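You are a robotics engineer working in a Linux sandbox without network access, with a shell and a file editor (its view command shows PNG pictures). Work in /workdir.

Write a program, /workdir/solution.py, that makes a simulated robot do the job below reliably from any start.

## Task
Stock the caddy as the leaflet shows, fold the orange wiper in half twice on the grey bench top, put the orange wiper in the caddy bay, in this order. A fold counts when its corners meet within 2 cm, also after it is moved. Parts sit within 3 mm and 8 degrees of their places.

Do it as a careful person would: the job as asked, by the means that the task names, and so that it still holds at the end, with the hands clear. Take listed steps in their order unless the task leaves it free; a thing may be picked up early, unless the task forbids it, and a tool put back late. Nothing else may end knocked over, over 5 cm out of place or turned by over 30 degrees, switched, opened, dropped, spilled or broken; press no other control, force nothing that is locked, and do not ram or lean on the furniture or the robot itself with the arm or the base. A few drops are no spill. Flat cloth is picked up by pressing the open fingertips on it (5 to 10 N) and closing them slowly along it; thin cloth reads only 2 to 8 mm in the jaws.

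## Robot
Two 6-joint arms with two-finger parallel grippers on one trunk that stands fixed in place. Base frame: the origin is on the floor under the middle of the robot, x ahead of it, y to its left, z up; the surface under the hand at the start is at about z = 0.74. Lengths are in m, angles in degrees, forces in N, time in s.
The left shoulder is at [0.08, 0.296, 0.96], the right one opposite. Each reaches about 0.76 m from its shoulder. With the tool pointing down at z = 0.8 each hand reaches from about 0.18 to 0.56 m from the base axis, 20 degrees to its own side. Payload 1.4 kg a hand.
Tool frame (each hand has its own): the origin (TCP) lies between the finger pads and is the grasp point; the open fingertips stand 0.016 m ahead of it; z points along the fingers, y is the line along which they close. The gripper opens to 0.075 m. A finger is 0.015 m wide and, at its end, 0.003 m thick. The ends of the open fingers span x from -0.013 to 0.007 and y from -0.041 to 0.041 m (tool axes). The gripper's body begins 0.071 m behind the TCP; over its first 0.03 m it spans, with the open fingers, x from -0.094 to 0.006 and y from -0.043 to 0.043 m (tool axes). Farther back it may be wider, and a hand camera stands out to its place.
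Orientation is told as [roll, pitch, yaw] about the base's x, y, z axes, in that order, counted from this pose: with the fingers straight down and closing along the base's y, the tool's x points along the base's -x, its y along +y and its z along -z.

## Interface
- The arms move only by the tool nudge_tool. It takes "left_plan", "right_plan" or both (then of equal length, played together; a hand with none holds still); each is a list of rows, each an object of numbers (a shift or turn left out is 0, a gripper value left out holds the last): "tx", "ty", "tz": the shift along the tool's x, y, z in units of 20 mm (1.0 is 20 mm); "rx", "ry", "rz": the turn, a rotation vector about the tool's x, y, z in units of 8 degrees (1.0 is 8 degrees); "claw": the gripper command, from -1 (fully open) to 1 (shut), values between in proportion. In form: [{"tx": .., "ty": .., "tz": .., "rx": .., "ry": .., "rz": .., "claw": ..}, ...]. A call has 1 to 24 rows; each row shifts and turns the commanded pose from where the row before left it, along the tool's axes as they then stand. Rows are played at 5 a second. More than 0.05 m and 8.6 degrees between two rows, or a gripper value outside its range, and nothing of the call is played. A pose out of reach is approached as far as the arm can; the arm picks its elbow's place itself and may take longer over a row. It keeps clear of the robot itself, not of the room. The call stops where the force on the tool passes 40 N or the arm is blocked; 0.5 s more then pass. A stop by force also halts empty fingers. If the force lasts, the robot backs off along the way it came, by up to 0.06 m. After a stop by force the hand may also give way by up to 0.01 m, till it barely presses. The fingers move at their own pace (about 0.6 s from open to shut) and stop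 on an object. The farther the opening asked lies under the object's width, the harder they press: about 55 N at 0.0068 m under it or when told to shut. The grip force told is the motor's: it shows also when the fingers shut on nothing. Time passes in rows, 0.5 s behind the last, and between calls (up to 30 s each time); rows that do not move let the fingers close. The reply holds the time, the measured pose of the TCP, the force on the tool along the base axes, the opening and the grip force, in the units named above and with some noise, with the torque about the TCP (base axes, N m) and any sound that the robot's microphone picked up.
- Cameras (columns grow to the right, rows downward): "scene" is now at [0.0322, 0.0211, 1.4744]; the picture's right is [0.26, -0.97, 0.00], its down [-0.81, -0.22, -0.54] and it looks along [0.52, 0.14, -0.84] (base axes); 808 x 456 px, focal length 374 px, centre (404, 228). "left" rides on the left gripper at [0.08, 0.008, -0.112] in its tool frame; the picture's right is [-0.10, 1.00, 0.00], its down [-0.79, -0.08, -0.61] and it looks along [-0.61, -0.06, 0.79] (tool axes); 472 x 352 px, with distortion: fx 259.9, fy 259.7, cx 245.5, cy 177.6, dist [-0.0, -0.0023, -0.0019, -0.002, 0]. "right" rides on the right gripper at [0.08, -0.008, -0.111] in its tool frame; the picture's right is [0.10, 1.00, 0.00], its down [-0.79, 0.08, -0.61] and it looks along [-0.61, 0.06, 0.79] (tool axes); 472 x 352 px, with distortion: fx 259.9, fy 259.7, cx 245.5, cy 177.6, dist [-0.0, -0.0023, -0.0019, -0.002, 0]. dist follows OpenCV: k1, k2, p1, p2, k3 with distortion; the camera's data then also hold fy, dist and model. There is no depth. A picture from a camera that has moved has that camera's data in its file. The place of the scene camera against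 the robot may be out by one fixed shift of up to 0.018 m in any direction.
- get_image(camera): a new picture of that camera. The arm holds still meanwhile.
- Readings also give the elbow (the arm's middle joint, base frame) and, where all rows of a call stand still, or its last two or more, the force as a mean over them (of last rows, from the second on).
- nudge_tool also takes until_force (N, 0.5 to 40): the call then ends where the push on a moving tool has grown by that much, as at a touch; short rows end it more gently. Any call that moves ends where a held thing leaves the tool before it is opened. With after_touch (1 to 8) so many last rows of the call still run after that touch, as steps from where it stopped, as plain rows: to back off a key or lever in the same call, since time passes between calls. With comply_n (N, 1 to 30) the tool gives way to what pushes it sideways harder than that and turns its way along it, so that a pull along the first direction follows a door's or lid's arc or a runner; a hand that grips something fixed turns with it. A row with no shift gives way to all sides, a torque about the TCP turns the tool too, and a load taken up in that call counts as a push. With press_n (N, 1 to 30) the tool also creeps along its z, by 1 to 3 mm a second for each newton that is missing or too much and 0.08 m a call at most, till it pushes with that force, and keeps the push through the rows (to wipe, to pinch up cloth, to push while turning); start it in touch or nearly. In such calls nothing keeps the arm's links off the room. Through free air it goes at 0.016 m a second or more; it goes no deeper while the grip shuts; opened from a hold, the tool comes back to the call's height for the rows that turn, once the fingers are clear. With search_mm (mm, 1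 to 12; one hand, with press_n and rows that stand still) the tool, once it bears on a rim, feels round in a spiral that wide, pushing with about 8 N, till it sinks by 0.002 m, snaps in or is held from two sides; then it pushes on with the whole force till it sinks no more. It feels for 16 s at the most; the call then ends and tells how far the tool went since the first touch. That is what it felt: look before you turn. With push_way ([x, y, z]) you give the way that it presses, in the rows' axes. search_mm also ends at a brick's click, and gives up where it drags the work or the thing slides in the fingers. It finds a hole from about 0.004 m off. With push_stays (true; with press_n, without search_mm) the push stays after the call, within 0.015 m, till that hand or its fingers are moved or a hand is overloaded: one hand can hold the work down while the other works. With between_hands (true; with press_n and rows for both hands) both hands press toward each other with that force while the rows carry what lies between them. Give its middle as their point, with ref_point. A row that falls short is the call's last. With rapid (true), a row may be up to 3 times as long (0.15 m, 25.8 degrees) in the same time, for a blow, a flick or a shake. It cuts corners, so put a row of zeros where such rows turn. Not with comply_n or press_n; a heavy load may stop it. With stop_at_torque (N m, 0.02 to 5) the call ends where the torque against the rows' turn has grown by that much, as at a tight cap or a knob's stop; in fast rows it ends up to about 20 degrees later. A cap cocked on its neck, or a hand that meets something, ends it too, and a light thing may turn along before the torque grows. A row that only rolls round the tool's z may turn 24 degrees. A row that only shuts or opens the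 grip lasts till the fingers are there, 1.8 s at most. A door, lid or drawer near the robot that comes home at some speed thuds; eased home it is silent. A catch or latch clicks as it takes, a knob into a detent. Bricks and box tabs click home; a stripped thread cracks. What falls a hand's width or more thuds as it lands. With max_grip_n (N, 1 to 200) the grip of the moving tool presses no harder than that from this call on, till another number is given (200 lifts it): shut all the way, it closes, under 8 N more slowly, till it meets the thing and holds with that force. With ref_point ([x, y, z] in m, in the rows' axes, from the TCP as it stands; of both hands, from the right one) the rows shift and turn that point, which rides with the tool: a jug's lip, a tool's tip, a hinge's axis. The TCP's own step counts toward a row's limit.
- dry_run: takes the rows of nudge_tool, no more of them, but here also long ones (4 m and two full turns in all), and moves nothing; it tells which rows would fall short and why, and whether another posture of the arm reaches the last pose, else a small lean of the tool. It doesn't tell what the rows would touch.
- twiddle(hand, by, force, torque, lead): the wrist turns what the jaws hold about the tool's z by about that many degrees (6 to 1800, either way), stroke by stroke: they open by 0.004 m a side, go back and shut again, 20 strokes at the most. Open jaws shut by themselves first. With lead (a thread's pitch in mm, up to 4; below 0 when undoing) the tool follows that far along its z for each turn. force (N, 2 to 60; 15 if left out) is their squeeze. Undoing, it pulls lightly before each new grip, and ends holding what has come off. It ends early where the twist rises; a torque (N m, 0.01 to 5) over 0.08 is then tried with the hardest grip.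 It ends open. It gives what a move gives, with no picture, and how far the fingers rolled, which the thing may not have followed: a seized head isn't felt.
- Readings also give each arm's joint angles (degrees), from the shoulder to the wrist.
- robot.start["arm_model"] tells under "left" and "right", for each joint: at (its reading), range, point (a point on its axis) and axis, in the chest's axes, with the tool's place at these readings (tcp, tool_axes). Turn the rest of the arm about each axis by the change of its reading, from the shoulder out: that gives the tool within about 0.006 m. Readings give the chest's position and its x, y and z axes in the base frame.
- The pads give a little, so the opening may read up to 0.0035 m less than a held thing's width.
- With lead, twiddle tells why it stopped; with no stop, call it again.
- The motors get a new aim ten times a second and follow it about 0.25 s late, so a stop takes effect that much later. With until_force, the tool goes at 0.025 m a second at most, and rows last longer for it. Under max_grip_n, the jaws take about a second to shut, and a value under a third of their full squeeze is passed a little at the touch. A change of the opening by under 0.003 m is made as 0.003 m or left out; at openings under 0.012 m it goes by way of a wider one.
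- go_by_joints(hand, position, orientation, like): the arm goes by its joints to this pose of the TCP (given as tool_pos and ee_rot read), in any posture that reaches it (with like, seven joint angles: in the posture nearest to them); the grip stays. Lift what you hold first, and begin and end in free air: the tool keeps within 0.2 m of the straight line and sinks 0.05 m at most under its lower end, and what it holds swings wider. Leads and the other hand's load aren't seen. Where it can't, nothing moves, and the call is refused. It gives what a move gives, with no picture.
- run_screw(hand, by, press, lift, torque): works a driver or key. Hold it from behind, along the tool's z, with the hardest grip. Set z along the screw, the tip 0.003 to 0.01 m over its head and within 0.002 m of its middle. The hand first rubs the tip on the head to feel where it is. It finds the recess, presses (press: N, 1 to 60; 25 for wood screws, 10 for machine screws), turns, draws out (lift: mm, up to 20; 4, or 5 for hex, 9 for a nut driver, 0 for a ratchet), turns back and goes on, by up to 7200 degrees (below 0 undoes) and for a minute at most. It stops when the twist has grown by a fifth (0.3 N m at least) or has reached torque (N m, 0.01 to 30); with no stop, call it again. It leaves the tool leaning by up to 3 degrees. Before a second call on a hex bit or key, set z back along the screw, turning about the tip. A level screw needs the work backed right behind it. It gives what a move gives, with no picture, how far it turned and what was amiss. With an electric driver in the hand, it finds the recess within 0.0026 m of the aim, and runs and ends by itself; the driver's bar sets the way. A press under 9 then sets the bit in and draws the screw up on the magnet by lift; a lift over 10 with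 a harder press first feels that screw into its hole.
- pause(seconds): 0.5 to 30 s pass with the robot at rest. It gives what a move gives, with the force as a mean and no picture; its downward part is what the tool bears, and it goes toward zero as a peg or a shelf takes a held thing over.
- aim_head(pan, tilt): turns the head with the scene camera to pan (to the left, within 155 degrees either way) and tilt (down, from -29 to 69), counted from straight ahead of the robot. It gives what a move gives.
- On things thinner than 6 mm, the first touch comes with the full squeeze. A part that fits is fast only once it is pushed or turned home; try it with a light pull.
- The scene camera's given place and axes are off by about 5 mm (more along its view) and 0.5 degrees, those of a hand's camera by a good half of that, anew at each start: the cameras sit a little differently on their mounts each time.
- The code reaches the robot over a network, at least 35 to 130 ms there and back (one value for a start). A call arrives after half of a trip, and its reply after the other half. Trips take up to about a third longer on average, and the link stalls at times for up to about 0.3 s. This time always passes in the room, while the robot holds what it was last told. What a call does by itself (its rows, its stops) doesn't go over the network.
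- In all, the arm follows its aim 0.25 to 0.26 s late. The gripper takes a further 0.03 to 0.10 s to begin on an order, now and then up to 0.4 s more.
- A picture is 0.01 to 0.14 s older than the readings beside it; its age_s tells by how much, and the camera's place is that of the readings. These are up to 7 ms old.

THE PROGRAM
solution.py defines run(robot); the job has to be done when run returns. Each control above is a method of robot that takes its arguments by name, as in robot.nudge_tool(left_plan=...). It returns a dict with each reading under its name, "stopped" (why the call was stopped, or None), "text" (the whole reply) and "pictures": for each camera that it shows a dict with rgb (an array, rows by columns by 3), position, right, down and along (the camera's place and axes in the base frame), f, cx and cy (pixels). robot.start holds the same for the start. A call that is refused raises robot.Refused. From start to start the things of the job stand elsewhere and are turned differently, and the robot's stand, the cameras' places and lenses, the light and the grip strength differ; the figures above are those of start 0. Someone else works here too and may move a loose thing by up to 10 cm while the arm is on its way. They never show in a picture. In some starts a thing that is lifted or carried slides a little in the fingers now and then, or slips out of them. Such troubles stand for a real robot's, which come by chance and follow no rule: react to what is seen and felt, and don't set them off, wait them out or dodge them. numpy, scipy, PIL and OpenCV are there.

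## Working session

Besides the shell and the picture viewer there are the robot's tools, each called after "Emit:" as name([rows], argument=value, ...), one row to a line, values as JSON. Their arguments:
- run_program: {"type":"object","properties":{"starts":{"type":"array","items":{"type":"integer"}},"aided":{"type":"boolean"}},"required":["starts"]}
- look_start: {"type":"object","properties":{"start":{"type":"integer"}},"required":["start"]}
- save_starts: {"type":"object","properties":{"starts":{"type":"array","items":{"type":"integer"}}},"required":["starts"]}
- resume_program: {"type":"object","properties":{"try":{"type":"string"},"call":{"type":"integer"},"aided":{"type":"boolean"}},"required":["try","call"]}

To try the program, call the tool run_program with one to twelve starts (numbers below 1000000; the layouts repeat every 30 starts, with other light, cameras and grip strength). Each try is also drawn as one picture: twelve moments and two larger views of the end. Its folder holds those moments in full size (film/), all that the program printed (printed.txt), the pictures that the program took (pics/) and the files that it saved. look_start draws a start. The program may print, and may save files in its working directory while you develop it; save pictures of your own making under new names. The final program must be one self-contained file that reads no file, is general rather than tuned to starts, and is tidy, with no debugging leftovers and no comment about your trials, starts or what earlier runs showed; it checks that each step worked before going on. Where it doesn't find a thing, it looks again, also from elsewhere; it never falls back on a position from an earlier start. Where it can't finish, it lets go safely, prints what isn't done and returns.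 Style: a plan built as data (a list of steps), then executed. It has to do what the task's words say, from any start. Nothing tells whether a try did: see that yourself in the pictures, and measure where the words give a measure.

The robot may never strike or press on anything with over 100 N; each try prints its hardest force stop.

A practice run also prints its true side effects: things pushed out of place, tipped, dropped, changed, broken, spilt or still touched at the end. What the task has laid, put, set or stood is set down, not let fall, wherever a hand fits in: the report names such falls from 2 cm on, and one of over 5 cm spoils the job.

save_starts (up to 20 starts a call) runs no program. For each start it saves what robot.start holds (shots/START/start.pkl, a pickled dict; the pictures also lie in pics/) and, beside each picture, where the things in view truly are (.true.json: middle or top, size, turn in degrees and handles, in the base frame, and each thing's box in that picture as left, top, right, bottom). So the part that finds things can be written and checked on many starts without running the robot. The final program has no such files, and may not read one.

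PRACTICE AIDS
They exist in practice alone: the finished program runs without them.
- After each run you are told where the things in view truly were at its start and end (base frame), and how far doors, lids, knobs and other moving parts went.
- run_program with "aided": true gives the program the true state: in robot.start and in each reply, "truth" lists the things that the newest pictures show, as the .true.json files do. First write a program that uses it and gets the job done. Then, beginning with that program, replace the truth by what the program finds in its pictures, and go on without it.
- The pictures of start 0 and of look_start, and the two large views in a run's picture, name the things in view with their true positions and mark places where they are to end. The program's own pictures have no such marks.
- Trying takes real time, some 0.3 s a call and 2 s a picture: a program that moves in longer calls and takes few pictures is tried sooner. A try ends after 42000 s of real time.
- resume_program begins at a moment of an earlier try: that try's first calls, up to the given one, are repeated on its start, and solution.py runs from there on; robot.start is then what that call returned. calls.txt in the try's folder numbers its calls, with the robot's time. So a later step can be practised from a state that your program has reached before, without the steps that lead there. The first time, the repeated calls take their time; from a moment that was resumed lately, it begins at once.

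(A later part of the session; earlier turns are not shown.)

```bash
cd /workdir/dev; cat src/00_head.py src/10_arm.py
```

```text
"""Stock the press care caddy, fold the orange wiper twice and lay it in the caddy's bay.

Lengths are in metres and angles in degrees unless a name says otherwise. A pose is a
4 x 4 matrix in the base frame. The arms' readings are some degrees off, so the program
first fits their errors to pictures of the caddy's deck and then works in corrected poses.
"""

from contextlib import suppress
from dataclasses import dataclass, field, replace
from functools import cached_property, lru_cache, partial
from itertools import permutations, product, repeat

import cv2
import numpy as np
from scipy import ndimage
from scipy.optimize import least_squares
from scipy.spatial.distance import cdist
from scipy.spatial.transform import Rotation

BENCH_Z = 0.74
UP = np.array([0.0, 0.0, 1.0])


class Trouble(Exception):
    """A step could not be done."""


# ---------------------------------------------------------------- poses


def pose_of(point, axes=np.eye(3)):
    pose = np.eye(4)
    pose[:3, :3], pose[:3, 3] = axes, point
    return pose


def small_motion(six):
    """The pose given by a shift and a rotation vector in radians."""
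    return pose_of(six[:3], Rotation.from_rotvec(six[3:6]).as_matrix())


def turn_about_z(angle):
    return small_motion([0, 0, 0, 0, 0, np.radians(angle)])


def six_of(pose):
    return np.r_[pose[:3, 3], Rotation.from_matrix(pose[:3, :3]).as_rotvec()]


def between(start, end):
    """The end pose as seen from the start pose."""
    return np.linalg.solve(start, end)


def carry(pose, points):
    return np.asarray(points) @ pose[:3, :3].T + pose[:3, 3]


def shifted(pose, by):
    return pose_of(pose[:3, 3] + by, pose[:3, :3])


def blend(start, end, share):
    turn = Rotation.from_matrix(start[:3, :3].T @ end[:3, :3]).as_rotvec()
    axes = start[:3, :3] @ Rotation.from_rotvec(turn * share).as_matrix()
    return pose_of(start[:3, 3] + share * (end[:3, 3] - start[:3, 3]), axes)


def gap(start, end):
    """Distance and angle between two poses."""
    six = six_of(between(start, end))
    return np.linalg.norm(six[:3]), np.degrees(np.linalg.norm(six[3:]))


def unit(vector):
    vector = np.asarray(vector, float)
    return vector / np.maximum(np.linalg.norm(vector, axis=-1, keepdims=True), 1e-12)


def level(heading):
    """The level unit vector with this heading."""
    angle = np.radians(heading)
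    return np.stack([np.cos(angle), np.sin(angle), 0 * angle], -1)


def heading_of(vector):
    return np.degrees(np.arctan2(vector[..., 1], vector[..., 0]))


def wrapped(angle):
    return (angle + 180) % 360 - 180


def at_height(point, z):
    return np.array([point[0], point[1], z])


def tool_axes(heading, lean, roll=0.0):
    """Axes of a tool whose fingers lean from straight down toward a heading."""
    angles = np.stack(np.broadcast_arrays(roll, -np.asarray(lean), heading), -1)
    return Rotation.from_euler("xyz", angles, degrees=True).as_matrix() * [-1, 1, -1]


def tool_pose(point, heading, lean, roll=0.0):
    return pose_of(point, tool_axes(heading, lean, roll))


# ---------------------------------------------------------------- the arms

SIDE = {"left": 1.0, "right": -1.0}
SHOULDER_OUT, UPPER_ARM, FOREARM, WRIST, HAND, TCP_ASIDE = 0.02, 0.264, 0.2522, 0.074, 0.1666, 0.044
FOREARM_BEND = np.radians(13.76)
JOINT_RANGE = np.array([[-148, 173], [-88, 118], [2, 175], [-88, 88], [2, 178], [-118, 118]], float)
PLAY = 0.16
# For each joint: the angle that its friction makes it trail by, and its stiffness in N m per radian.
FRICTION = np.array([0.22, 0.68, 0.52, 0.25, 0.24, 0.28])
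STIFFNESS = np.array([80.0, 80.0, 80.0, 11.0, 11.0, 10.0])
FULL_OPENING = 0.075
FINGER_END = np.array([0.0, 0.0, 0.016])
CAMERA_PLACE = np.array([0.08, 0.0, -0.112])
# A finger from its tip up: z, the x of its sloping edge, its thickness.
FINGER_SHAPE = [(0.014, -0.010, 0.003), (0.005, -0.018, 0.004), (-0.005, -0.027, 0.005), (-0.015, -0.036, 0.007),
                (-0.027, -0.047, 0.012), (-0.040, -0.060, 0.017), (-0.057, -0.090, 0.023)]


def arm_root(hand):
    return np.array([0.06, 0.3 * SIDE[hand], 0.96])


def solve_arm(hand, points, axes):
    """Joint angles for tool points and axes, and the length that the arm has to spare."""
    side = SIDE[hand]
    tool_x, tool_z = axes[..., :, 0], axes[..., :, 2]
    wrist = points - TCP_ASIDE * tool_x - HAND * tool_z - arm_root(hand)
    swing = heading_of(wrist)
    out, across = level(swing), level(swing + 90)
    pitch = np.arctan2((tool_z * out).sum(-1), tool_z[..., 2] + 0 * swing) % (2 * np.pi)
    far = (wrist * out).sum(-1) - WRIST * np.sin(pitch) - SHOULDER_OUT
    high = wrist[..., 2] - WRIST * np.cos(pitch)
    span = np.hypot(far, high)
    bend = np.arccos(np.clip((span**2 - UPPER_ARM**2 - FOREARM**2) / (2 * UPPER_ARM * FOREARM), -1, 1))
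    shoulder = np.arctan2(far, high) - np.arctan2(FOREARM * np.sin(bend), UPPER_ARM + FOREARM * np.cos(bend))
    elbow = bend + FOREARM_BEND
    rest_x = np.cos(pitch)[..., None] * out - np.sin(pitch)[..., None] * UP
    twist = np.arctan2((np.cross(rest_x, tool_x) * tool_z).sum(-1), (rest_x * tool_x).sum(-1))
    sideways = np.pi / 2 + side * np.arcsin(np.clip((tool_z * across).sum(-1), -1, 1))
    angles = [-side * np.radians(swing), shoulder, elbow, pitch - shoulder - elbow, sideways, -side * twist]
    return np.degrees(np.stack(angles, -1)), UPPER_ARM + FOREARM - span


def joints_at(hand, pose):
    return solve_arm(hand, pose[:3, 3], pose[:3, :3])[0]


def arm_points(hand, angles):
    """The shoulder, the elbow and the two wrist points at these joint angles."""
    out = level(-SIDE[hand] * angles[..., :1])
    pitches = np.cumsum(np.radians(angles[..., 1:4]), -1) - [0, FOREARM_BEND, 0]
    links = (np.sin(pitches)[..., None] * out + np.cos(pitches)[..., None] * UP) * [[UPPER_ARM], [FOREARM], [WRIST]]
    return np.cumsum(np.concatenate([arm_root(hand) + SHOULDER_OUT * out, links], -2), -2)


def pose_at(hand, angles):
    side = SIDE[hand]
    points = arm_points(hand, angles)
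    sideways, twist = np.radians(angles[4:])
    along, across = unit(points[3] - points[2]), level(90 - side * angles[0])
    tool_z = np.sin(sideways) * along - side * np.cos(sideways) * across
    rest_x = np.cross(across, along)
    tool_x = np.cos(twist) * rest_x - side * np.sin(twist) * np.cross(tool_z, rest_x)
    axes = np.stack([tool_x, np.cross(tool_z, tool_x), tool_z], 1)
    return pose_of(points[3] + HAND * tool_z + TCP_ASIDE * tool_x, axes)


def hand_balls(hand, opening):
    """Balls that fill the hand, in the tool's frame: rows of x, y, z and radius."""
    balls = []
    for z, far_x, thick in FINGER_SHAPE:
        for x in np.linspace(0.007 - thick / 2, far_x + thick / 2, 2 + int((0.007 - far_x) / 0.014)):
            balls += [(x, side * (opening + thick) / 2, z, thick / 2) for side in (-1, 1)]
    balls += [(x, y, -0.076, 0.014) for x in (-0.082, -0.044, -0.006) for y in (-0.034, -0.011, 0.011, 0.034)]
    balls += [(-TCP_ASIDE, 0, z, 0.032) for z in (-0.11, -0.14, -0.17)]
    balls += [(x, 0.004 * SIDE[hand], -0.118, 0.008) for x in (0.005, 0.025, 0.045, 0.06)]
    return np.array(balls + [(0.084, 0.008 * SIDE[hand], -0.117, 0.019)])


def lowest_of(pose):
    """The height of the open hand's lowest point."""
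    balls = hand_balls("left", FULL_OPENING)
    return (carry(pose, balls[:, :3])[:, 2] - balls[:, 3]).min()


def reading_error(hand, read, errors, slack=0.0):
    """The motion that takes a pose as read to the real one.

    errors holds six joint offsets and the small motion by which the arm's root is off; slack is
    where the first joint stands in its play. The other joints sag under the arm's weight.
    """
    angles = joints_at(hand, read)
    points = arm_points(hand, angles)
    out = (points - points[0]) @ level(-SIDE[hand] * angles[0])
    sag = [slack, 0.45 * out[1:].sum(), 0, 3.8 * (out[3] - out[2]), -0.2 * np.tanh((angles[4] - 90) / 15), 0]
    root = pose_of(arm_root(hand))
    real = root @ small_motion(errors[6:]) @ between(root, pose_at(hand, angles + errors[:6] + sag))
    return real @ np.linalg.inv(pose_at(hand, angles))


def give_under(hand, angles, force):
    """By how much the joints give way when the fingertips press with a force."""
    tips = [carry(pose_at(hand, angles + turn), FINGER_END) for turn in np.r_[np.zeros((1, 6)), 0.01 * np.eye(6)]]
    return np.degrees((tips[1:] - tips[0]) @ force / np.radians(0.01) / STIFFNESS)


@dataclass
class Arm:
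    """What is known of one arm: its readings, its fitted errors and how it is commanded.

    The command lies beyond the aimed joint angles by lag, which overcomes the joints' friction.
    """

    hand: str
    errors: np.ndarray = field(default_factory=lambda: np.zeros(12))
    camera_error: np.ndarray = field(default_factory=lambda: np.eye(4))
    lag: np.ndarray = field(default_factory=lambda: np.zeros(6))
    aim: np.ndarray = None
    command: np.ndarray = None
    read: np.ndarray = None
    angles: np.ndarray = None
    force: np.ndarray = None
    opening: float = FULL_OPENING
    slack: float = 0.0

    def take(self, reply, way=()):
        """Take over the readings after the arm has come along a way of joint angles."""
        roll, pitch, yaw = reply[f"{self.hand}_ee_rot"]
        self.read = tool_pose(reply[f"{self.hand}_tool_pos"], yaw, -pitch, roll)
        angles = joints_at(self.hand, self.read)
        if self.angles is not None:
            between_ends = [each[0] for each in way if abs(each[0] - angles[0]) > 0.5]
            for change in np.diff([self.angles[0], *between_ends, angles[0]]):
                self.slack = np.clip(self.slack - change, -PLAY, PLAY)
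        self.angles = angles
        self.force = np.array(reply.get(f"{self.hand}_mean force", reply[f"{self.hand}_contact_force"]))
        self.opening = reply[f"{self.hand}_opening"]

    def rebase(self, lag):
        """Reckon the command anew from the readings."""
        self.aim, self.lag = self.angles, lag
        self.command = pose_at(self.hand, self.angles + lag)

    def steps(self, poses, forces):
        """For each pose as read: the aim, the lag and the command that presses with a force."""
        aim, lag = self.aim, self.lag
        for pose, force in zip(poses, forces):
            before, aim = aim, joints_at(self.hand, pose)
            lag = np.clip(lag + 10 * (aim - before), np.minimum(lag, -FRICTION), np.maximum(lag, FRICTION))
            give = 0 if force is None else give_under(self.hand, aim, force)
            yield aim, lag, pose_at(self.hand, aim + lag + give)

    def error_at(self, read):
        return reading_error(self.hand, read, self.errors, self.slack)

    def as_read(self, real):
        read = real
        for _ in range(3):
            read = np.linalg.solve(self.error_at(read), real)
        return read

    def leeway(self, points, axes):
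        """The length and the least joint angle that the arm has to spare at real tool points and axes."""
        root = pose_of(arm_root(self.hand))
        back = root @ np.linalg.inv(root @ small_motion(self.errors[6:]))
        angles, spare = solve_arm(self.hand, carry(back, points), back[:3, :3] @ axes)
        lowest, highest = JOINT_RANGE[:, 0] + np.maximum(self.errors[:6], 0), JOINT_RANGE[:, 1] + np.minimum(self.errors[:6], 0)
        return spare, np.minimum(angles - lowest, highest - angles).min(-1)

    def reaches(self, points, axes, spare=0.012, angle=4.0):
        length_left, angle_left = self.leeway(points, axes)
        return (length_left > spare) & (angle_left > angle)

    @property
    def pose(self):
        return self.error_at(self.read) @ self.read

    @property
    def point(self):
        return self.pose[:3, 3]

    @property
    def balls(self):
        return balls_at(self.hand, self.pose, self.opening)


def claw_for(opening):
    return float(np.clip(1 - 2 * opening / FULL_OPENING, -1, 1))


def row_between(start, end):
    six = six_of(between(start, end))
    values = np.r_[six[:3] / 0.02, np.degrees(six[3:]) / 8]
    return dict(zip(("tx", "ty", "tz", "rx", "ry", "rz"), values.tolist()))


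def spread(starts, goals, step, turn):
    """Equally many evenly spaced poses for several hands, from their starts to their goals."""
    gaps = np.array([gap(start, goal) for start, goal in zip(starts, goals)])
    count = max(1, int(np.ceil((gaps / [step, turn]).max() - 1e-6)))
    return [[blend(start, goal, (k + 1) / count) for k in range(count)] for start, goal in zip(starts, goals)]


class Rig:
    """The robot, moved and read in corrected poses."""

    def __init__(self, robot):
        self.robot = robot
        self.arms = {hand: Arm(hand) for hand in SIDE}
        self.scene_error = np.eye(4)
        self.take(robot.start)
        for arm in self.arms.values():
            arm.rebase(arm.lag)

    def take(self, reply, ways=None):
        for hand, arm in self.arms.items():
            arm.take(reply, (ways or {}).get(hand, ()))
        return reply

    def play(self, ways, openings=None, forces=None, rest=0, touching=False, **options):
        """Take hands through equally many poses as read; tells why it stopped, if it did.

        openings and forces hold, for some of the hands, one value for each pose. The next move
        makes up for what a hand has fallen short by, unless it presses or may be touching something.
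        """
        openings, forces = openings or {}, forces or {}
        steps = {hand: list(self.arms[hand].steps(way, forces.get(hand, [None] * len(way)))) for hand, way in ways.items()}
        plans, lasts = {hand: [] for hand in ways}, [self.arms[hand].command for hand in ways]
        for index, commands in enumerate(zip(*([command for _, _, command in each] for each in steps.values()))):
            for hand, last, poses in zip(ways, lasts, spread(lasts, commands, 0.049, 8.5)):
                jaws = {"claw": claw_for(openings[hand][index])} if hand in openings else {}
                plans[hand] += [{**row_between(*pair), **jaws} for pair in zip([last] + poses, poses)]
            lasts = commands
        before = {hand: self.arms[hand].angles for hand in ways}
        total = len(next(iter(plans.values()))) + rest
        for part in np.array_split(np.arange(total), -(-total // 24)):
            rows = {f"{hand}_plan": [(plan + [{}] * rest)[k] for k in part] for hand, plan in plans.items()}
            reply = self.robot.nudge_tool(**rows, **options)
            stopped = reply["stopped"] or ("out of reach" if "out of reach" in reply["text"] else None)
            if stopped:
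                break
        self.take(reply, {hand: [aim for aim, _, _ in each] for hand, each in steps.items() if not stopped})
        for hand, each in steps.items():
            arm = self.arms[hand]
            arm.aim, arm.lag, arm.command = each[-1]
            dbg_move(self, hand, reply, options)  #dbg
            if stopped:
                arm.rebase(np.zeros(6))
            elif hand not in forces and not touching:
                moved = (np.abs(arm.angles - before[hand]) > 0.1) & (np.abs(arm.lag) >= FRICTION)
                lag = np.clip(joints_at(hand, arm.command) - arm.angles, -1.6 * FRICTION, 1.6 * FRICTION)
                arm.rebase(lag + 0.25 * moved * (np.sign(arm.lag) * FRICTION - lag))
        return stopped

    def glide(self, ways, step=0.038, jaws=None, **options):
        """Take hands through equally many poses as read, in steps of a length; jaws tells their openings."""
        fine = {hand: [pose_at(hand, self.arms[hand].aim)] for hand in ways}
        for goals in zip(*ways.values()):
            for hand, poses in zip(ways, spread([each[-1] for each in fine.values()], goals, step, min(7.0, 400 * step))):
                fine[hand] += poses
        openings = {hand: [opening] * len(fine[hand]) for hand, opening in (jaws or {}).items()}
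        return self.play({hand: poses[1:] for hand, poses in fine.items()}, openings, **options)

    def move(self, ways, **options):
        return self.glide({hand: [self.arms[hand].as_read(pose) for pose in way] for hand, way in ways.items()},
                          **options)

    def shift(self, shifts, **options):
        return self.move({hand: [shifted(self.arms[hand].pose, by)] for hand, by in shifts.items()}, **options)

    def settle(self, poses, within=0.001, tries=3, **options):
        """Move hands to poses, and again where they have come to rest beside them."""
        for _ in range(tries):
            off = {hand: [pose] for hand, pose in poses.items()
                   if (np.array(gap(self.arms[hand].pose, pose)) > (within, 0.7)).any()}
            if off:
                halves = {hand: [blend(self.arms[hand].pose, way[0], 0.6)] + way for hand, way in off.items()}
                self.move(halves, **options)

    def press(self, ways, forces, openings=None, **options):
        """Take hands through poses in touch with something, one row each, while they press with forces."""
        return self.play({hand: [self.arms[hand].as_read(pose) for pose in way] for hand, way in ways.items()},
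                         openings, forces, **options)

    def swing(self, goals, **options):
        """Take hands to poses by turning their joints evenly, never sinking below both ends."""
        ways = {}
        for hand, goal in goals.items():
            arm = self.arms[hand]
            last = arm.as_read(goal)
            way = [pose_at(hand, arm.aim + share * (joints_at(hand, last) - arm.aim)) for share in (0.25, 0.5, 0.75)]
            floor = min(lowest_of(arm.read), lowest_of(last))
            ways[hand] = [shifted(pose, UP * max(0, floor - lowest_of(pose))) for pose in way] + [last]
        return self.glide(ways, **options)

    def look(self, camera):
        view = View(self.robot.get_image(camera=camera)["pictures"][camera])
        if camera == "scene":
            view.pose = view.given @ self.scene_error
        else:
            arm = self.arms[camera]
            view.read, view.slack, view.tool, view.opening = arm.read, arm.slack, arm.pose, arm.opening
            view.pose = arm.error_at(arm.read) @ view.given @ arm.camera_error
        view.arms_in_view = [arm.balls for hand, arm in self.arms.items() if hand != camera]
        dbg_view(self, camera, view)  #dbg
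        return view
```

```bash
cd /workdir/dev; ls -la --time-style=full-iso old_66* | awk '{print $6,substr($7,1,8),$9}'; ls -ld --time-style=full-iso ../runs/*  | awk '{print $6,substr($7,1,5),$9}' | sed 's/..\/runs\///' | awk -F'_start' '{k=$1; sub(/.* /,"",k); if(k!=p){printf "\n%s_%s",$1,$2} else printf ",%s",$2; p=k}' | tail -62; cat dbg.py | head -150
```

```text
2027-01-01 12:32:32 old_66.py
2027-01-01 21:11:24 old_66_folding.py
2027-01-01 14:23:14 old_66b.py
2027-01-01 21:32:06 old_66c.py
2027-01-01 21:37:42 old_66d.py
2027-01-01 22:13:20 old_66e.py
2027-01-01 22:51:39 old_66f.py
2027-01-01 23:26:48 old_66g.py
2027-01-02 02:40:40 old_66h.py
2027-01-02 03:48:16 old_66i.py
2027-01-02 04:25:43 old_66j.py
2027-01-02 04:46:10 old_66k.py
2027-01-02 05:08:32 old_66l.py
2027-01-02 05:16:14 old_66m.py
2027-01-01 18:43 076_25
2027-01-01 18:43 077_25
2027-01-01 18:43 078_25
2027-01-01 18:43 079_25
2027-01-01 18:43 080_25
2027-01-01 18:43 081_25
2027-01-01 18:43 082_25
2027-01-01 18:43 083_25
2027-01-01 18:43 084_10,15,22,25,5,6
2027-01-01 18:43 085_10,15,22,25,5,6
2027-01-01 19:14 086_10,15,22,25,5,6
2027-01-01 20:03 087_10
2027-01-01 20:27 088_10,15,22,25,5,6
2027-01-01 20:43 089_10
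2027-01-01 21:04 090_25
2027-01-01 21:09 091_25
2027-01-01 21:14 092_25
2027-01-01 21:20 093_25
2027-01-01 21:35 094_25
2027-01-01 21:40 095_25
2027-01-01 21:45 096_25
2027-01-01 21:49 097_25
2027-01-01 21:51 098_25
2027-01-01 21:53 099_25
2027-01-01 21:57 100_25
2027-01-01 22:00 101_25
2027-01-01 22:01 102_25
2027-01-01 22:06 103_25
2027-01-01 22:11 104_25
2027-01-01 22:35 105_0,1,10,15,2,22,25,3,4,5,6,7
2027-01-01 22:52 106_25
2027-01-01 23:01 107_10
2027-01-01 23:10 108_10
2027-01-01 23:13 109_10
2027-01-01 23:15 110_10
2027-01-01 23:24 111_10
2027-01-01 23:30 112_10
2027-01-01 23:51 113_10
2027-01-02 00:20 114_10
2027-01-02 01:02 115_10
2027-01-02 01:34 116_10
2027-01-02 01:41 117_10
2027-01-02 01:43 118_10
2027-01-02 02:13 119_0,1,10,15,2,22,25,3,4,5,6,7
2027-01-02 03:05 120_0,1,10,15,2,22,25,3,4,5,6,7
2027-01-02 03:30 121_4
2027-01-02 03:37 122_4
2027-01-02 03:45 123_4
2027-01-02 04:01 124_4
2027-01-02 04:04 125_4
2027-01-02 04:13 126_4
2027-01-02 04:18 127_4
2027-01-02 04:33 128_4
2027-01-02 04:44 129_4
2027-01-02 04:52 130_4
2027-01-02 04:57 131_4
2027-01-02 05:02 132_4
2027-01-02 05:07 133_4
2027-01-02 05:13 134_4
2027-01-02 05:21 135_4
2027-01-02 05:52 136_0,1,10,15,2,22,25,3,4,5,6,7
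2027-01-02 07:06 137_0,1,10,15,2,22,25,3,4,5,6,7# ---- dev only
import pickle as _pk, time as _time, os as _os
np.set_printoptions(precision=4, suppress=True, linewidth=200)
class _D: n=0; t0=_time.time(); truth={}; calls=0; time=0; on=True; last=None; tag=''
def dbg(*a):
    if _D.on: print(f'[{_time.time()-_D.t0:.0f}s c{_D.calls} t{_D.time}]',*a,file=open('log.txt','a'))
    else: print(*a)
def dbg_move(rig,hand,reply,options):
    arm=rig.arms[hand]
    print(f'c{_D.calls} t{reply["time"]}',hand,'at',arm.point,'off',np.round((arm.read[:3,3]-pose_at(hand,arm.aim)[:3,3])*1e3,1),np.round(arm.angles-arm.aim,2),'F',arm.force,'open',arm.opening,options,reply['stopped'],
          [l for l in reply['text'].split('\n') if not l.startswith(('left_','right_','time:','chest','head pan')) and 'joints allow' not in l],file=open('moves.txt','a'))
def dbg_view(rig,camera,view):
    view.n=_D.n; d=dict(vars(view)); d['rgb']=np.clip(np.round(view.rgb),0,255).astype(np.uint8)
    view.n=_D.n
    _pk.dump(dict(view=d,cam=camera,truth=_D.truth,calls=_D.calls),open(f'v{_D.n:03d}_{camera}.pkl','wb')); _D.n+=1
def dbg_save(name,**k):
    if _D.on: _pk.dump(k,open(f's{_D.n:03d}_{name}.pkl','wb'))
def dbg_img(name,im):
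    if _D.on: cv2.imwrite(f'i{_D.n:03d}_{name}.png',np.clip(im,0,255).astype(np.uint8)[...,::-1])
class Rec:
    def __init__(s,r):
        s._r=r; s.start=r.start; s.Refused=r.Refused; s._t(r.start)
    def _t(s,rep):
        _D.last=rep; _D.time=rep.get('time',_D.time)
        _D.truth={**_D.truth,**{t['name']:t for t in rep.get('truth') or []}}
    def __getattr__(s,n):
        def f(**k):
            rep=getattr(s._r,n)(**k); _D.calls+=1; s._t(rep); return rep
        return f
def load_view(f):
    d=_pk.load(open(f,'rb')); v=View.__new__(View); v.arms_in_view=[]; vars(v).update(d['view']); v.rgb=v.rgb.astype(np.float32); v.truth=d['truth']; v.cam=d['cam']; v.calls=d['calls']; v.n=f[-14:]
    if int(f.split('/')[-2].split('_')[0])<=136 and v.tool is not None: v.pose=shifted(v.pose,-0.001*UP); v.tool=shifted(v.tool,-0.001*UP)
    return v
def start_sig(robot):
    p=robot.start['pictures']; return tuple(np.round(np.r_[p['scene']['position'],robot.start['head pan, tilt']],3).tolist())
def dev_setup(robot,park=True):
    rig=Rig(robot); sig=start_sig(robot) if 'left' in robot.start.get('pictures',{}) else None
    if park:
        rig.swing({h:park_pose(h) for h in SIDE}); rig.take(robot.aim_head(pan=0,tilt=57))
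    if sig in _CAL or (sig is None and _USE):
        c=_CAL[sig or _USE]
        for h,a in rig.arms.items(): a.errors,a.camera_error=map(np.array,c['arms'][h])
        rig.scene_error=np.array(c['scene']); caddy=np.array(c['caddy'])
    else:
        view=rig.look('scene'); seen=find_caddy(view)
        caddy=calibrate(rig,find_room(view,rig.arms))
        rig.scene_error=fit_scene_camera(view,caddy,seen)
    dbg_save('cal',sig=sig,caddy=caddy,arms={h:(a.errors,a.camera_error) for h,a in rig.arms.items()},scene=rig.scene_error)
    _D.caddy=caddy
    return rig,caddy
def mine(points): return np.array(points)
def W(tag=''):
    if 'orange wiper' not in _D.truth: return
    w=_D.truth['orange wiper']; c=mine(w['own_corners']); dbg('wiper',tag,np.round(c,3).tolist(),w['lies_open'],w['top_z'],'sides',np.round(np.linalg.norm(c-np.roll(c,1,0),axis=1),3)); return c
def dev_room(caddy,arms=None):
    cx,cy=caddy[:2,3]
    lx,ly=_D.truth['leaflet']['centre'][:2] if 'leaflet' in _D.truth else (cx+0.35,cy-0.08)
    return Room(arms or {h:Arm(h) for h in SIDE},caddy,cx-0.19,cy+0.385,pose_of([lx,ly,BENCH_Z])@turn_about_z(_D.truth['leaflet']['yaw']+90 if 'leaflet' in _D.truth else 0)@small_motion([-0.097,0,0,0,np.radians(LEAFLET_LEAN),0]),{**{k:Part(k,at_height(carry(caddy,k.socket),BAY_Z)) for k in KINDS},**{k.name:Part(k,at_height(_D.truth[k.name]['centre'],BENCH_Z)) for k in KINDS if k.name in _D.truth}})
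def FE(tag):
    c=W(tag)
    if c is None: return
    d=lambda i,j:np.linalg.norm(c[i]-c[j]); dbg(tag,'fold1 err',np.round(min([d(0,1),d(2,3)],[d(0,3),d(1,2)],key=max),4),'all',round(max(d(i,j) for i in range(4) for j in range(i)),4))
def survey(rig,tag):
    o=Outline(rig.look('scene')); dbg('#',tag,round(o.area,4)); dbg('tips',[(np.round(c.point[:2],3).tolist(),round(c.angle),c.lengths.tolist(),round(float(c.blunt),3)) for c in o.corners]); FE('# '+tag); return o
def SE(tag):
    c=W(tag)
    if c is None: return
    pairs=min([(0,1),(3,2)],[(0,3),(1,2)],key=lambda ps:max(np.linalg.norm(c[i]-c[j]) for i,j in ps))
    u=unit(at_height(c[list(pairs[0])].mean(0)-c[list(pairs[1])].mean(0),0)); u*=np.sign(u[0]); w=np.cross(u,UP)
    dbg('strip errors (along, out)',[(np.round(c[i,:2],3).tolist(),np.round(1e3*np.array([(c[i]-c[j])@u,(c[i]-c[j])@w,c[i,2]-c[j,2]])).tolist()) for i,j in pairs])

def true_of(room,kind):
    t=_D.truth.get(kind.name); c=_D.truth.get('care caddy')
    if not t or not c: return None
    M=getattr(_D,'M',None)
    if M is None: M=_D.M=_D.caddy@np.linalg.inv(caddy_pose(*c['centre'][:2],c['yaw']+90))
    return carry(M,t['centre']),t['tilt']
def dbg_part(tag,view,room,part,*a):
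    t=true_of(room,part.kind)
    dbg(tag,getattr(view,'n',''),part.kind.name,np.round(a,2),*(() if t is None else ('err',np.round(1e3*(part.middle-t[0]),1),'tilt',round(part.tilt,1),t[1])))

def dbg_sink(tag,rig,room,seat):
    a=rig.arms['left']; p=room.held.moved(a.pose); t=true_of(room,seat.kind); fw=unit(np.cross(UP,a.pose[:3,1]))*-1; R=np.array([fw,np.cross(UP,fw),UP])
    dbg(tag,seat.kind.name[:6],'est',np.round(1e3*R@(p.foot-seat.foot),1),*(() if t is None else ('true',np.round(1e3*R@(t[0]-seat.kind.seat(_D.caddy).middle),1),'tilt',t[1])),'F',np.round(R@a.force,1),'lean',round(np.degrees(np.arccos(-a.pose[2,2]))))
```

```bash
cd /workdir/dev; sed -n '/^def fold_second/,$p' old_66l.py; echo ------; sed -n '/^def fold_second/,$p' old_66e.py; cat full.py sc.py RR.sh L.sh B.sh c50t.py mix.py
```

```text
def fold_second(rig, room, outline):
    """Lift the doubled cloth by its waist until the halves hang, and lay them down with the corners toward the robot."""
    waist = waist_of(outline)
    place = Hem.running(working_corner(room) + [0.2, -0.02, 0], -90, waist.length, mirrored=True)
    holds, offsets = take_hem(rig, room, waist, hem_holds(room, waist, waist_pinches), sighted=False)
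    hang_and_lay(rig, room, waist, holds, offsets, place, TRAILING)
    open_along(rig, -place.inward, 0.0)


def stow_wiper(rig, room, outline):
    """Hang the folded cloth from its near corners and lay it out in the bay, toward the robot."""
    near = Hem.near(outline)
    corner = at_height(carry(room.caddy, BAY_MIDDLE + [-0.072, near.length / 2, 0]), BAY_Z + 0.002)
    place = Hem.running(corner, heading_of(room.caddy[:3, 0]) - 90, near.length)
    holds, offsets = take_hem(rig, room, near, hem_holds(room, near, corner_gathers))
    hang_and_lay(rig, room, near, holds, offsets, place, HALF_DRAWING[:-1] + [(0, 0.005)])
    open_along(rig, 0 * UP, 0.0, 0.035)
------
def fold_second(rig, room, outline):
    """Lift the doubled cloth by its middle and lay it out with the new crease nearest."""
    opened, closed = Hem.toward(outline, -105), Hem.toward(outline, 75)
    width = (closed.middle - opened.middle) @ opened.inward
    pinches = second_pleats(opened.middle + width * opened.inward, opened.middle)
    motions = [pose_of(back * opened.along + 2 * PLY * UP) for back in (-0.07, -0.035, 0, 0.035)]
    motion = min(motions, key=lambda motion: best_holds(room, pinches, motions=[motion])[1] + 50 * motion[0, 3])
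    holds = choose_holds(room, pinches, motions=[motion])
    hover_over(rig, room, holds, 0.04)
    closer = Outline(rig.look("right"), opened.middle)
    along, inward = ((closer.points[closer.sure] - opened.middle) @ way for way in (opened.along, opened.inward))
    near = (np.abs(along) < 0.04) & (np.abs(inward) < 0.02)
    if near.sum() < 15:
        raise Trouble("the wiper is not where it was")
    dbg('edge off', np.median(inward[near]), near.sum())  #dbg
    holds["right"] = holds["right"].moved(pose_of(np.median(inward[near]) * opened.inward))
    holds = close_on(rig, holds)
    rig.look_round(); W('lifted')  #dbg
    double_over(rig, room, holds, motion, -opened.along)
import sys,glob,pickle,numpy as np,cv2
from lib import *
# full.py cols scale RUN:n,n : whole pictures upright with true corners
cols=int(sys.argv[1]); S=float(sys.argv[2]); ims=[]
for a in sys.argv[3:]:
    R,ns=a.split(':'); fs=sorted(glob.glob(f'../runs/{R}*/v*.pkl'))
    for n in ns.split(','):
        if int(n)>=len(fs): continue
        n=max(min(int(n),len(fs)-1),-len(fs)); v=load_view(fs[int(n)]); im=v.rgb; w=v.truth.get('orange wiper'); c=v.project(np.array(w['own_corners'])) if w else []
        if v.cam=='scene':
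            m=v.project(np.array(w['centre'])).astype(int); im=cv2.resize(cv2.getRectSubPix(im,(236,176),tuple(map(float,m))),(472,352),interpolation=cv2.INTER_CUBIC); c=(c-m+[118,88])*2
        else: im=im[::-1,::-1]; c=np.array([471,351])-c if w else []
        im=cv2.resize(np.ascontiguousarray(im),None,fx=S,fy=S,interpolation=cv2.INTER_CUBIC); im=np.clip(im*1.2,0,255).astype(np.uint8)[...,::-1].copy(); cv2.putText(im,fs[int(n)].split('/')[-1][:-4],(2,14),0,0.5,(0,255,0))
        for k,p in enumerate(c): cv2.circle(im,tuple(int(x*S) for x in p),2,[(255,0,0),(0,255,0),(255,255,0),(255,0,255)][k],-1)
        ims.append(im)
while len(ims)%cols: ims.append(ims[0]*0)
cv2.imwrite('../view/v.png',np.vstack([np.hstack(ims[i:i+cols]) for i in range(0,len(ims),cols)]))
from lib import *
import sys,glob
# sc.py RUN n1,n2 cols scale : scene crops round the wiper with true corners
ims=[]; S=float(sys.argv[4]); cols=int(sys.argv[3])
for item in sys.argv[2].split(','):
    run,n=item.split(':') if ':' in item else (sys.argv[1],item)
    v=load_view(glob.glob(f'../runs/{run}'+('' if '_' in run else '*')+f'/v{int(n):03d}_*.pkl')[0]); w=v.truth['orange wiper']
    c=v.project(np.array(w['own_corners'])); m=v.project(np.array([w['centre']]))[0].astype(int); R=int(sys.argv[5]) if len(sys.argv)>5 else 70
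    im=cv2.getRectSubPix(v.rgb.astype(np.float32),(2*R,2*R),tuple(map(float,m))); im=cv2.resize(im,None,fx=S,fy=S,interpolation=cv2.INTER_CUBIC); im=np.clip(im*1.25,0,255).astype(np.uint8)[...,::-1].copy()
    for k,p in enumerate((c-m+R)*S): cv2.circle(im,tuple(int(x) for x in p),2,[(255,0,0),(0,255,0),(255,255,0),(255,0,255)][k],-1)
    cv2.putText(im,item,(2,14),0,0.5,(0,255,0)); ims.append(im)
while len(ims)%cols: ims.append(ims[0]*0)
cv2.imwrite('../view/v.png',np.vstack([np.hstack(ims[i:i+cols]) for i in range(0,len(ims),cols)]))
#!/bin/bash
# RR.sh N : outcome digest of the last N runs
cd /workdir/runs; for R in $(ls | tail -$1 | head -${2:-99}); do echo -n "$R: "; python3 - $R <<'PY'
import re,sys
out=[];err=''
for l in open(sys.argv[1]+'/log.txt'):
    m=re.match(r'\[\d+s c(\d+) t([\d.]+)\] (.*)',l)
    if not m: continue
    c,t,x=m.groups()
    e=re.match(r'# (\w+) fold1 err \[([\d. e-]+)\] all ([\d.]+)',x)
    if e: err={'fold1':'/'.join(str(round(1e3*float(v))) for v in e[2].split()),'fold2':str(round(1e3*float(e[3]))),'turn':'/'.join(str(round(1e3*float(v))) for v in e[2].split()),'stow':str(round(1e3*float(e[3])))}.get(e[1],'')
    if x.startswith('TROUBLE'): out.append('!'+' '.join(x.split()[2:])[-22:].replace(' ','_'))
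    if x.startswith('RESULT'):
        _,n,ok=x.split(); out.append(n+(f'({err})' if err else '')+('+' if ok=='True' else '-')+(f'c{c}' if ok=='True' else ''))
print(' '.join(out),'t',t)
PY
done
#!/bin/bash
# L.sh N regex : log lines of the last N runs
cd /workdir/runs; for R in $(ls | tail -$(( $1 > 12 ? 1 : $1 ))); do echo == $R; grep -E "TROUB|Error|RESULT|$2" $R/log.txt | sed -E 's/np.float64//g; s/array//g; s/^\[[0-9]*s (c[0-9]*) t[0-9.]*\]/\1/; s/sides.*//; s/ +/ /g' | uniq | cut -c1-${C:-190} | head -${H:-60}; tail -3 $R/printed.txt 2>/dev/null | grep -E "Error|line"; done; date
#!/bin/bash
# B.sh template 'args' [start] [lib]
cd /workdir/dev; (cat ${4:-loop.py}; sed "s/ARGS/$2/" $1) > cur.py; python3 build.py cur.py ${3:-25}
def run(robot):
    rig,caddy=dev_setup(robot,park=False); room=dev_room(caddy); rig.look('scene'); room=dev_room(caddy)
    index,steps=ARGS
    cloth_loop(rig,room,index,1e9,steps,True)
def parts_loop(rig,room,until,kinds=KINDS,fresh=True):
    if fresh: survey_room(rig,room)
    dbg('SURVEY',[k.name for k in KINDS if k not in room.parts or not room.parts[k].sure])
    for k in kinds:
        for attempt in range(4):
            if is_seated(k,room) or _D.time>until: break
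            try:
                stock(k,rig,room); dbg('STOCKED',k.name,is_seated(k,room))
            except Trouble as e:
                dbg('TROUBLE',k.name,e)
                try: regain_parts(rig,room)
                except Trouble as e: dbg('TROUBLE again',e)
        if room.held: break
    dbg('PARTS',sum(is_seated(k,room) for k in KINDS))
def layout_of(robot):
    return _CAL.get(start_sig(robot),{}).get('start')
def run(robot):
    global END_GAP
    n=layout_of(robot); rig,caddy=dev_setup(robot); parts,until=ARGS
    if n in parts or n is None:
        room=find_room(rig.look('scene'),rig.arms); room.caddy=caddy; parts_loop(rig,room,until)
    else:
        END_GAP=0.02 if n in (25,22,0,1) else 0.04
        cloth_loop(rig,dev_room(caddy,rig.arms),0,until)
```

```bash
cd /workdir/runs; for R in 12[1-9]* 13[0-5]*; do echo == $R $(tail -1 $R/log.txt | cut -c1-22); grep -E "TROUB|RESULT|# (fold|turn|stow)[0-9]* fold1|closed \[0" $R/log.txt | sed -E 's/np.float64//g; s/array//g; s/^\[[0-9]*s (c[0-9]*) t[0-9.]*\]/\1/; s/ +/ /g' | cut -c1-110 | tr '\n' ';'; echo; done; cd ../dev; sed -n '/^def waist_of/,/^def [l-z][a-z_]*(rig/p' old_66l.py | head -60; grep -n "def " old_66l.py
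```

```text
== 121_start4
c11 closed [0.0031];
== 122_start4
c11 closed [0.0044];c27 closed [0.0029];c41 closed [0.0024];c55 closed [0.0];c55 TROUBLE the fingers did not catch the wiper;c74 closed [0.0099, 0.0];
== 123_start4 [263s c20 t300.9] RESU
c11 closed [0.0029];c20 RESULT even False;
== 124_start4 [377s c41 t306.4] RESU
c13 closed [0.0024, 0.0022];c27 # turn fold1 err [0.0282 0.026 ] all 0.3002;c27 RESULT turn True;c38 closed [0.002, 0.0];c38 TROUBLE fold2 the fingers did not catch the wiper;c41 # fold2 fold1 err [0.0291 0.0284] all 0.2982;c41 RESULT fold2 False;
== 125_start4 [5s c5 t241.5] RESULT
c2 TROUBLE turn the hands cannot take the wiper where it lies;c5 # turn fold1 err [0.0081 0.0092] all 0.2885;c5 RESULT turn False;
== 126_start4 [43s c18 t176.4] RESUL
c15 closed [0.0011, 0.0004];c15 TROUBLE fold1 the fingers did not catch the wiper;c18 # fold1 fold1 err [0.2812 0.286 ] all 0.4031;c18 RESULT fold1 False;
== 127_start4 [254s c60 t238.3] RESU
c14 closed [0.0022, 0.0013];c32 # fold1 fold1 err [0.0241 0.0293] all 0.2872;c32 RESULT fold1 True;c43 closed [0.0024, 0.0044];c60 # fold2 fold1 err [0.0222 0.0323] all 0.0461;c60 RESULT fold2 False;
== 128_start4 [264s c43 t232.1] RESU
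c12 closed [0.002, 0.0015];c22 # fold1 fold1 err [0.0151 0.0326] all 0.3;c22 RESULT fold1 True;c33 closed [0.004, 0.0037];c39 TROUBLE fold2 the wiper is not on the bench;c43 # fold2 fold1 err [0.028 0.0776] all 0.0825;c43 RESULT fold2 False;
== 129_start4 [500s c70 t292.8] touc
c9 closed [0.002];c11 RESULT 12 0.04 [[-2.0, 5.0, 0.0], [-28.0, 2.0, 1.0], [16.0, -8.0, 0.0], [0.0, -1.0, 0.0]];c29 closed [0.002];c31 RESULT 22 0.04 [[0.0, 0.0, 0.0], [-11.0, 0.0, 1.0], [20.0, -9.0, 0.0], [0.0, 0.0, 0.0]];c47 closed [0.0044];c49 RESULT 10 0.072 [[-18.0, 4.0, 0.0], [-15.0, 8.0, -1.0], [56.0, 0.0, 0.0], [20.0, 5.0, 0.0]];c64 closed [0.0033];c66 RESULT 20 0.02 [[-5.0, 6.0, 0.0], [-8.0, 5.0, 1.0], [-2.0, 1.0, 0.0], [0.0, 0.0, 0.0]];
== 130_start4 [163s c34 t212.8] RESU
c12 closed [0.0022, 0.0015];c22 # fold1 fold1 err [0.0222 0.01 ] all 0.3066;c22 RESULT fold1 True;c31 closed [0.0, 0.0029];c31 TROUBLE fold2 the fingers did not catch the wiper;c34 # fold2 fold1 err [0.0285 0.0128] all 0.3001;c34 RESULT fold2 False;
== 131_start4 [207s c21 t227.1] RESU
c12 closed [0.0018, 0.0024];c21 # fold2 fold1 err [0.0465 0.0574] all 0.2365;c21 RESULT fold2 False;
== 132_start4 [242s c43 t272.0] RESU
c12 closed [0.0018, 0.0029];c21 # fold2 fold1 err [0.0573 0.057 ] all 0.0839;c21 RESULT fold2 True;c34 closed [0.0026, 0.0029];c43 # stow fold1 err [0.095 0.0396] all 0.1085;c43 RESULT stow False;
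== 133_start4 [155s c61 t210.0] RESU
c13 closed [0.0044, 0.0037];c16 RESULT lifted 0.004 [[12.0, 4.0, 0.0], [-20.0, 38.0, 75.0]] None;c21 RESULT released 0.004 [[-7.0, 0.0, 0.0], [-4.0, 8.0, 3.0]];c33 closed [0.0024, 0.0037];c36 RESULT lifted 0.003 [[31.0, -1.0, 0.0], [-22.0, 33.0, 96.0]] None;c41 RESULT released 0.003 [[7.0, -3.0, 0.0], [6.0, -2.0, 0.0]];c53 closed [0.0, 0.0018];c53 TROUBLE the fingers did not catch the wiper;c56 RESULT lifted 0.0 [[33.0, 1.0, 0.0], [-25.0, 40.0, 81.0]] None;c61 RESULT released 0.0 [[33.0, 1.0, 0.0], [-3.0, 5.0, 4.0]];
== 134_start4 [229s c53 t276.3] DONE
c14 closed [0.004, 0.0024];c32 # fold2 fold1 err [0.0411 0.0036] all 0.0454;c32 RESULT fold2 True;c44 closed [0.0037, 0.0035];c53 # stow fold1 err [0.0479 0.0121] all 0.0499;c53 RESULT stow True;
== 135_start4 [247s c63 t259.1] DONE
c12 closed [0.002, 0.0015];c21 # fold1 fold1 err [0.0101 0.019 ] all 0.2968;c21 RESULT fold1 True;c30 closed [0.0024];c43 # fold2 fold1 err [0.0166 0.0226] all 0.0258;c43 RESULT fold2 True;c54 closed [0.0033, 0.0044];c63 # stow fold1 err [0.0383 0.0916] all 0.1151;c63 RESULT stow True;
def waist_of(outline):
    """The line across the middle of the doubled cloth."""
    waist = Hem({hand: outline.frame[np.argsort(outline.frame @ level(90 * side))[2:]].mean(0) for hand, side in SIDE.items()})
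    along, across = ((outline.points - waist.middle) @ np.c_[waist.along, waist.inward]).T
    return Hem({hand: waist.middle + waist.along * np.median(np.r_[along[(np.abs(across) < 0.02) & (side * along < 0)], 0])
                for hand, side in SIDE.items()})


def waist_pinches(waist, hand):
    """A pleat on the crease for the left hand; for the right one, a gather that takes both open edges."""
    if hand == "left":
        return [Pinch(waist.corners[hand] + 0.007 * waist.along, waist.inward, facing=waist.along)]
    opening, inward = 0.048, -waist.along
    place = at_height(waist.corners[hand] + (opening / 2 - 0.01) * inward - 0.01 * waist.inward, BENCH_Z + 0.002)
    return [Pinch(place, inward, opening, inward * opening / 2, waist.inward, rise=0.0038, weight=4.5)]


def fold_second(rig, room, outline):
    """Lift the doubled cloth by its waist until the halves hang, and lay them down with the corners toward the robot."""
    waist = waist_of(outline)
    place = Hem.running(working_corner(room) + [0.2, -0.02, 0], -90, waist.length, mirrored=True)
    holds, offsets = take_hem(rig, room, waist, hem_holds(room, waist, waist_pinches), sighted=False)
    hang_and_lay(rig, room, waist, holds, offsets, place, TRAILING)
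    open_along(rig, -place.inward, 0.0)


def stow_wiper(rig, room, outline):
21:    def near(cls, outline):
25:    def running(cls, corner, heading, length, mirrored=False):
29:    def middle(self):
33:    def length(self):
37:    def along(self):
41:    def inward(self):
45:def smooth_hem(outline, far, depth, within):
57:def near_hem(outline, within=0.02):
61:def far_hem(outline):
65:def edge_gathers(hem, hand):
73:def corner_gathers(hem, hand):
80:def middle_pleats(line, hand):
87:def hem_holds(room, hem, pinches_at):
96:def middle_line(room, outline):
105:def lies_flat(room, outline):
110:def lies_folded(room, outline, length):
116:def lies_halved(room, outline):
121:def lies_quartered(room, outline):
125:def lies_in_bay(room, outline):
130:def corner_offsets(outline, hem, corner, depth, within=0.025):
143:def sight_edge(rig, edge, within=0.025, depth=0.045):
152:def take_hem(rig, room, hem, holds, sighted=True):
163:def hinged(along):
168:def tracks_over(place, offsets, stations):
173:def hang_and_lay(rig, room, hem, holds, offsets, place, stations):
183:def open_along(rig, way, weight, opening=0.04):
192:def draw_back(rig, room, near, holds):
202:def fold_first(rig, room, outline):
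211:def waist_of(outline):
219:def waist_pinches(waist, hand):
228:def fold_second(rig, room, outline):
237:def stow_wiper(rig, room, outline):
```

```bash
cd /workdir/dev; cat > f1.py <<'E'
import re,glob,sys,numpy as np,ast
np.set_printoptions(precision=0,suppress=True,linewidth=200)
for f in sorted(sum([glob.glob(f'../runs/{r}*/log.txt') for r in sys.argv[1:]],[])):
    L=open(f).read().split('\n'); M=open(f.replace('log','moves')).read().split('\n')
    for i,l in enumerate(L):
        if 'RESULT fold1' not in l: continue
        j=max([k for k in range(i) if 'RESULT' in L[k] or '# start' in L[k]] or [0])
        C=lambda l:np.array(ast.literal_eval(re.search(r'\[\[.*\]\]',l)[0]))
        before=C([x for x in L[:j+1] if 'wiper #' in x][-1])
        seg=L[j:i]; get=lambda t:[x for x in seg if t in x]
        if not get('wiper hanging'): continue
        hang=C(get('wiper hanging')[0]); down=C(get('wiper down')[0]); end=C(get('wiper # fold1')[0])
        c=int(re.search(r' c(\d+)',get('touch')[0])[1])
        P={}
        for m in M:
            if m.startswith(f'c{c} '): P[m.split()[2]]=np.array([float(x) for x in re.search(r'at \[(.*?)\]',m)[1].split()])
        o=np.argsort(-before[:,1]); out=[]
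        for h,ids in (('left',o[:2]),('right',o[2:])):
            n,fa=ids[np.argsort(before[ids,0])]; u=before[fa]-before[n]; Ln=np.linalg.norm(u); u/=Ln
            out.append(f"{h[0]} len {1e3*Ln:.0f} near {1e3*(P[h]-before[n])@u:.0f} far {1e3*(before[fa]-P[h])@u:.0f} hang(n-f) {1e3*(hang[n]-hang[fa])} end {1e3*(end[n]-end[fa])}")
        print(f.split('/')[2],'c',c,get('closed [0')[0].split('closed')[1][:18],' | '.join(out))
E
python3 f1.py 12 13 2>&1 | tail -30; sed -n '/^def follow/,/^def [a-z]/p;/^def turning/,/^def [a-z]/p' src/40_room.py; grep -n "BAY\|CADDY_HALF" src/25_things.py | head
```

```text
127_start4 c 9  [0.0022, 0.0013] l len 287 near 9 far 279 hang(n-f) [  8.   7. 263.] end [ -3. -25.  15.] | r len 268 near 5 far 263 hang(n-f) [-11.   7. 289.] end [ -1. -24.   2.]
128_start4 c 7  [0.002, 0.0015] l len 287 near 143 far 145 hang(n-f) [ -9. -36.   9.] end [-10. -31.   0.] | r len 268 near 130 far 138 hang(n-f) [-9. -8.  9.] end [ -8. -10.   8.]
130_start4 c 7  [0.0022, 0.0015] l len 287 near 144 far 144 hang(n-f) [-14. -42.  11.] end [-10.  -1.   0.] | r len 268 near 132 far 136 hang(n-f) [-13. -22.  10.] end [-11. -18.   7.]
135_start4 c 7  [0.002, 0.0015] l len 287 near 141 far 146 hang(n-f) [-22.  -3.  -5.] end [-19.  -1.   0.] | r len 268 near 130 far 137 hang(n-f) [-4. -3. 13.] end [-1. -1. 10.]
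137_start0 c 85  [0.0022, 0.0025] l len 294 near 135 far 160 hang(n-f) [ 9.  2. 26.] end [25. -1. -6.] | r len 281 near 131 far 150 hang(n-f) [ 2. -5. 31.] end [28. -3. -6.]
137_start0 c 268  [0.002, 0.002] l len 270 near 123 far 147 hang(n-f) [  1. -14.   7.] end [  4. -14.  -1.] | r len 256 near 108 far 148 hang(n-f) [  0. -10.  24.] end [17. -9. -9.]
137_start10 c 309  [0.0018, 0.002] l len 242 near 119 far 123 hang(n-f) [  3.   6. -28.] end [-39.   2.  -5.] | r len 279 near 142 far 137 hang(n-f) [ -4.   2. -19.] end [-29.   0.   3.]
137_start22 c 141  [0.0023, 0.0023] l len 263 near 116 far 147 hang(n-f) [-3. -1.  7.] end [-5. -3.  0.] | r len 269 near 119 far 150 hang(n-f) [-12.  -9.   2.] end [-4. -5.  4.]
137_start7 c 156  [0.0021, 0.0021] l len 285 near 137 far 148 hang(n-f) [-8.  7. -2.] end [-6. -3.  8.] | r len 295 near 142 far 153 hang(n-f) [-11.   0.   3.] end [ 1.  5. 16.]
def follow(rig, room, wishes, free_end=True, stiffness=(1, 1, 1), **options):
    """Take hands through wished poses; where the robot refuses a posture, go on with a wider berth."""
    for berth in (0.0, 0.015, 0.03):
        tracks = plan_tracks(rig, room, wishes, options.get("jaws", {}), free_end, berth, stiffness)
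        stopped = rig.move(tracks, **options)
        if stopped != "out of reach":
            break
        done = np.argmin(sum(cdist([tip_of(pose) for pose in way], [tip_of(rig.arms[hand].pose)])
                             for hand, way in wishes.items()))
        wishes = {hand: way[done:] for hand, way in wishes.items()}
    if stopped or max(gap(rig.arms[hand].pose, track[-1])[0] for hand, track in tracks.items()) > 0.045:
        raise Trouble(f"a move was cut short ({stopped or 'out of reach'})")


def heading_for(hand, pose):
def turning(hand, start, end, share):
    """Axes part of the way between two poses, going round by the side that the wrist allows."""
    first, last = heading_for(hand, start), heading_for(hand, end)
    untwisted = blend(start @ turn_about_z(first), end @ turn_about_z(last), share)
    return (untwisted @ turn_about_z(-first - share * (last - first)))[:3, :3]


def tip_in(axes):
3:CADDY_HALF = np.array([0.15, 0.10])
4:BAY_Z, DECK_Z, RIM_Z = BENCH_Z + 0.004, BENCH_Z + 0.023, BENCH_Z + 0.024
5:BAY_MIDDLE, BAY_HALF = np.array([-0.05, 0.0, 0.0]), 0.096
62:        return Part(self, at_height(carry(caddy, self.socket), BAY_Z), seated=True)
```

```bash
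cd /workdir/dev; grep -E "RESULT|closed \[0" ../runs/137_start22/log.txt | cut -c1-70 | tail -12; python3 - <<'E'
import glob,pickle
for f in sorted(glob.glob('../runs/137_start22/v*.pkl'))[-34:]:
    d=pickle.load(open(f,'rb')); print(f[-14:-4],d['calls'],end='; ')
print(d['truth']['orange wiper']); print(d['truth']['care caddy'])
E
```

```text
[398s c82 t165.0] closed [0.0019]
[451s c92 t189.7] RESULT unfold False
[495s c105 t208.4] closed [0.0019, 0.0027]
[554s c115 t232.8] RESULT smooth False
[583s c127 t249.2] closed [0.0023, 0.0023]
[644s c138 t272.7] RESULT drawback True
[676s c146 t289.2] closed [0.0023, 0.0023]
[721s c155 t308.3] RESULT fold1 True
[755s c163 t322.0] closed [0.003]
[802s c176 t337.7] RESULT fold2 True
[850s c188 t356.8] closed [0.003, 0.0042]
[910s c197 t375.4] RESULT stow True
v027_right 105; v028_scene 109; v029_scene 115; /v030_left 117; v031_right 118; /v032_left 126; v033_right 127; v034_scene 129; /v035_left 133; v036_right 134; v037_scene 138; /v038_left 145; v039_right 146; v040_scene 148; /v041_left 150; v042_right 151; v043_scene 155; v044_right 157; v045_right 163; v046_scene 165; v047_right 166; v048_scene 168; v049_right 169; v050_scene 171; v051_right 172; v052_scene 176; /v053_left 178; v054_right 179; /v055_left 187; v056_right 188; v057_scene 190; /v058_left 192; v059_right 193; v060_scene 197; {'name': 'orange wiper', 'centre': [0.338, 0.03, 0.754], 'corners': [[0.414, 0.103, 0.754], [0.285, 0.126, 0.77], [0.277, -0.04, 0.757], [0.402, -0.036, 0.767]], 'top_z': 0.775, 'own_corners': [[0.35, -0.039, 0.745], [0.28, 0.103, 0.77], [0.285, 0.126, 0.77], [0.286, 0.109, 0.746]], 'lies_open': 0.26}
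{'name': 'care caddy', 'centre': [0.398, 0.055, 0.752], 'size': [0.2, 0.3, 0.024], 'yaw': -90.0, 'tilt': 0, 'foot_top_z': [0.74, 0.764]}
```

```bash
cd /workdir/dev; python3 full.py 4 0.9 137_start22:37,38,39,40,41,42,43,44,45,48,51,52,53,54,55,56
```

```text
(no output)
```

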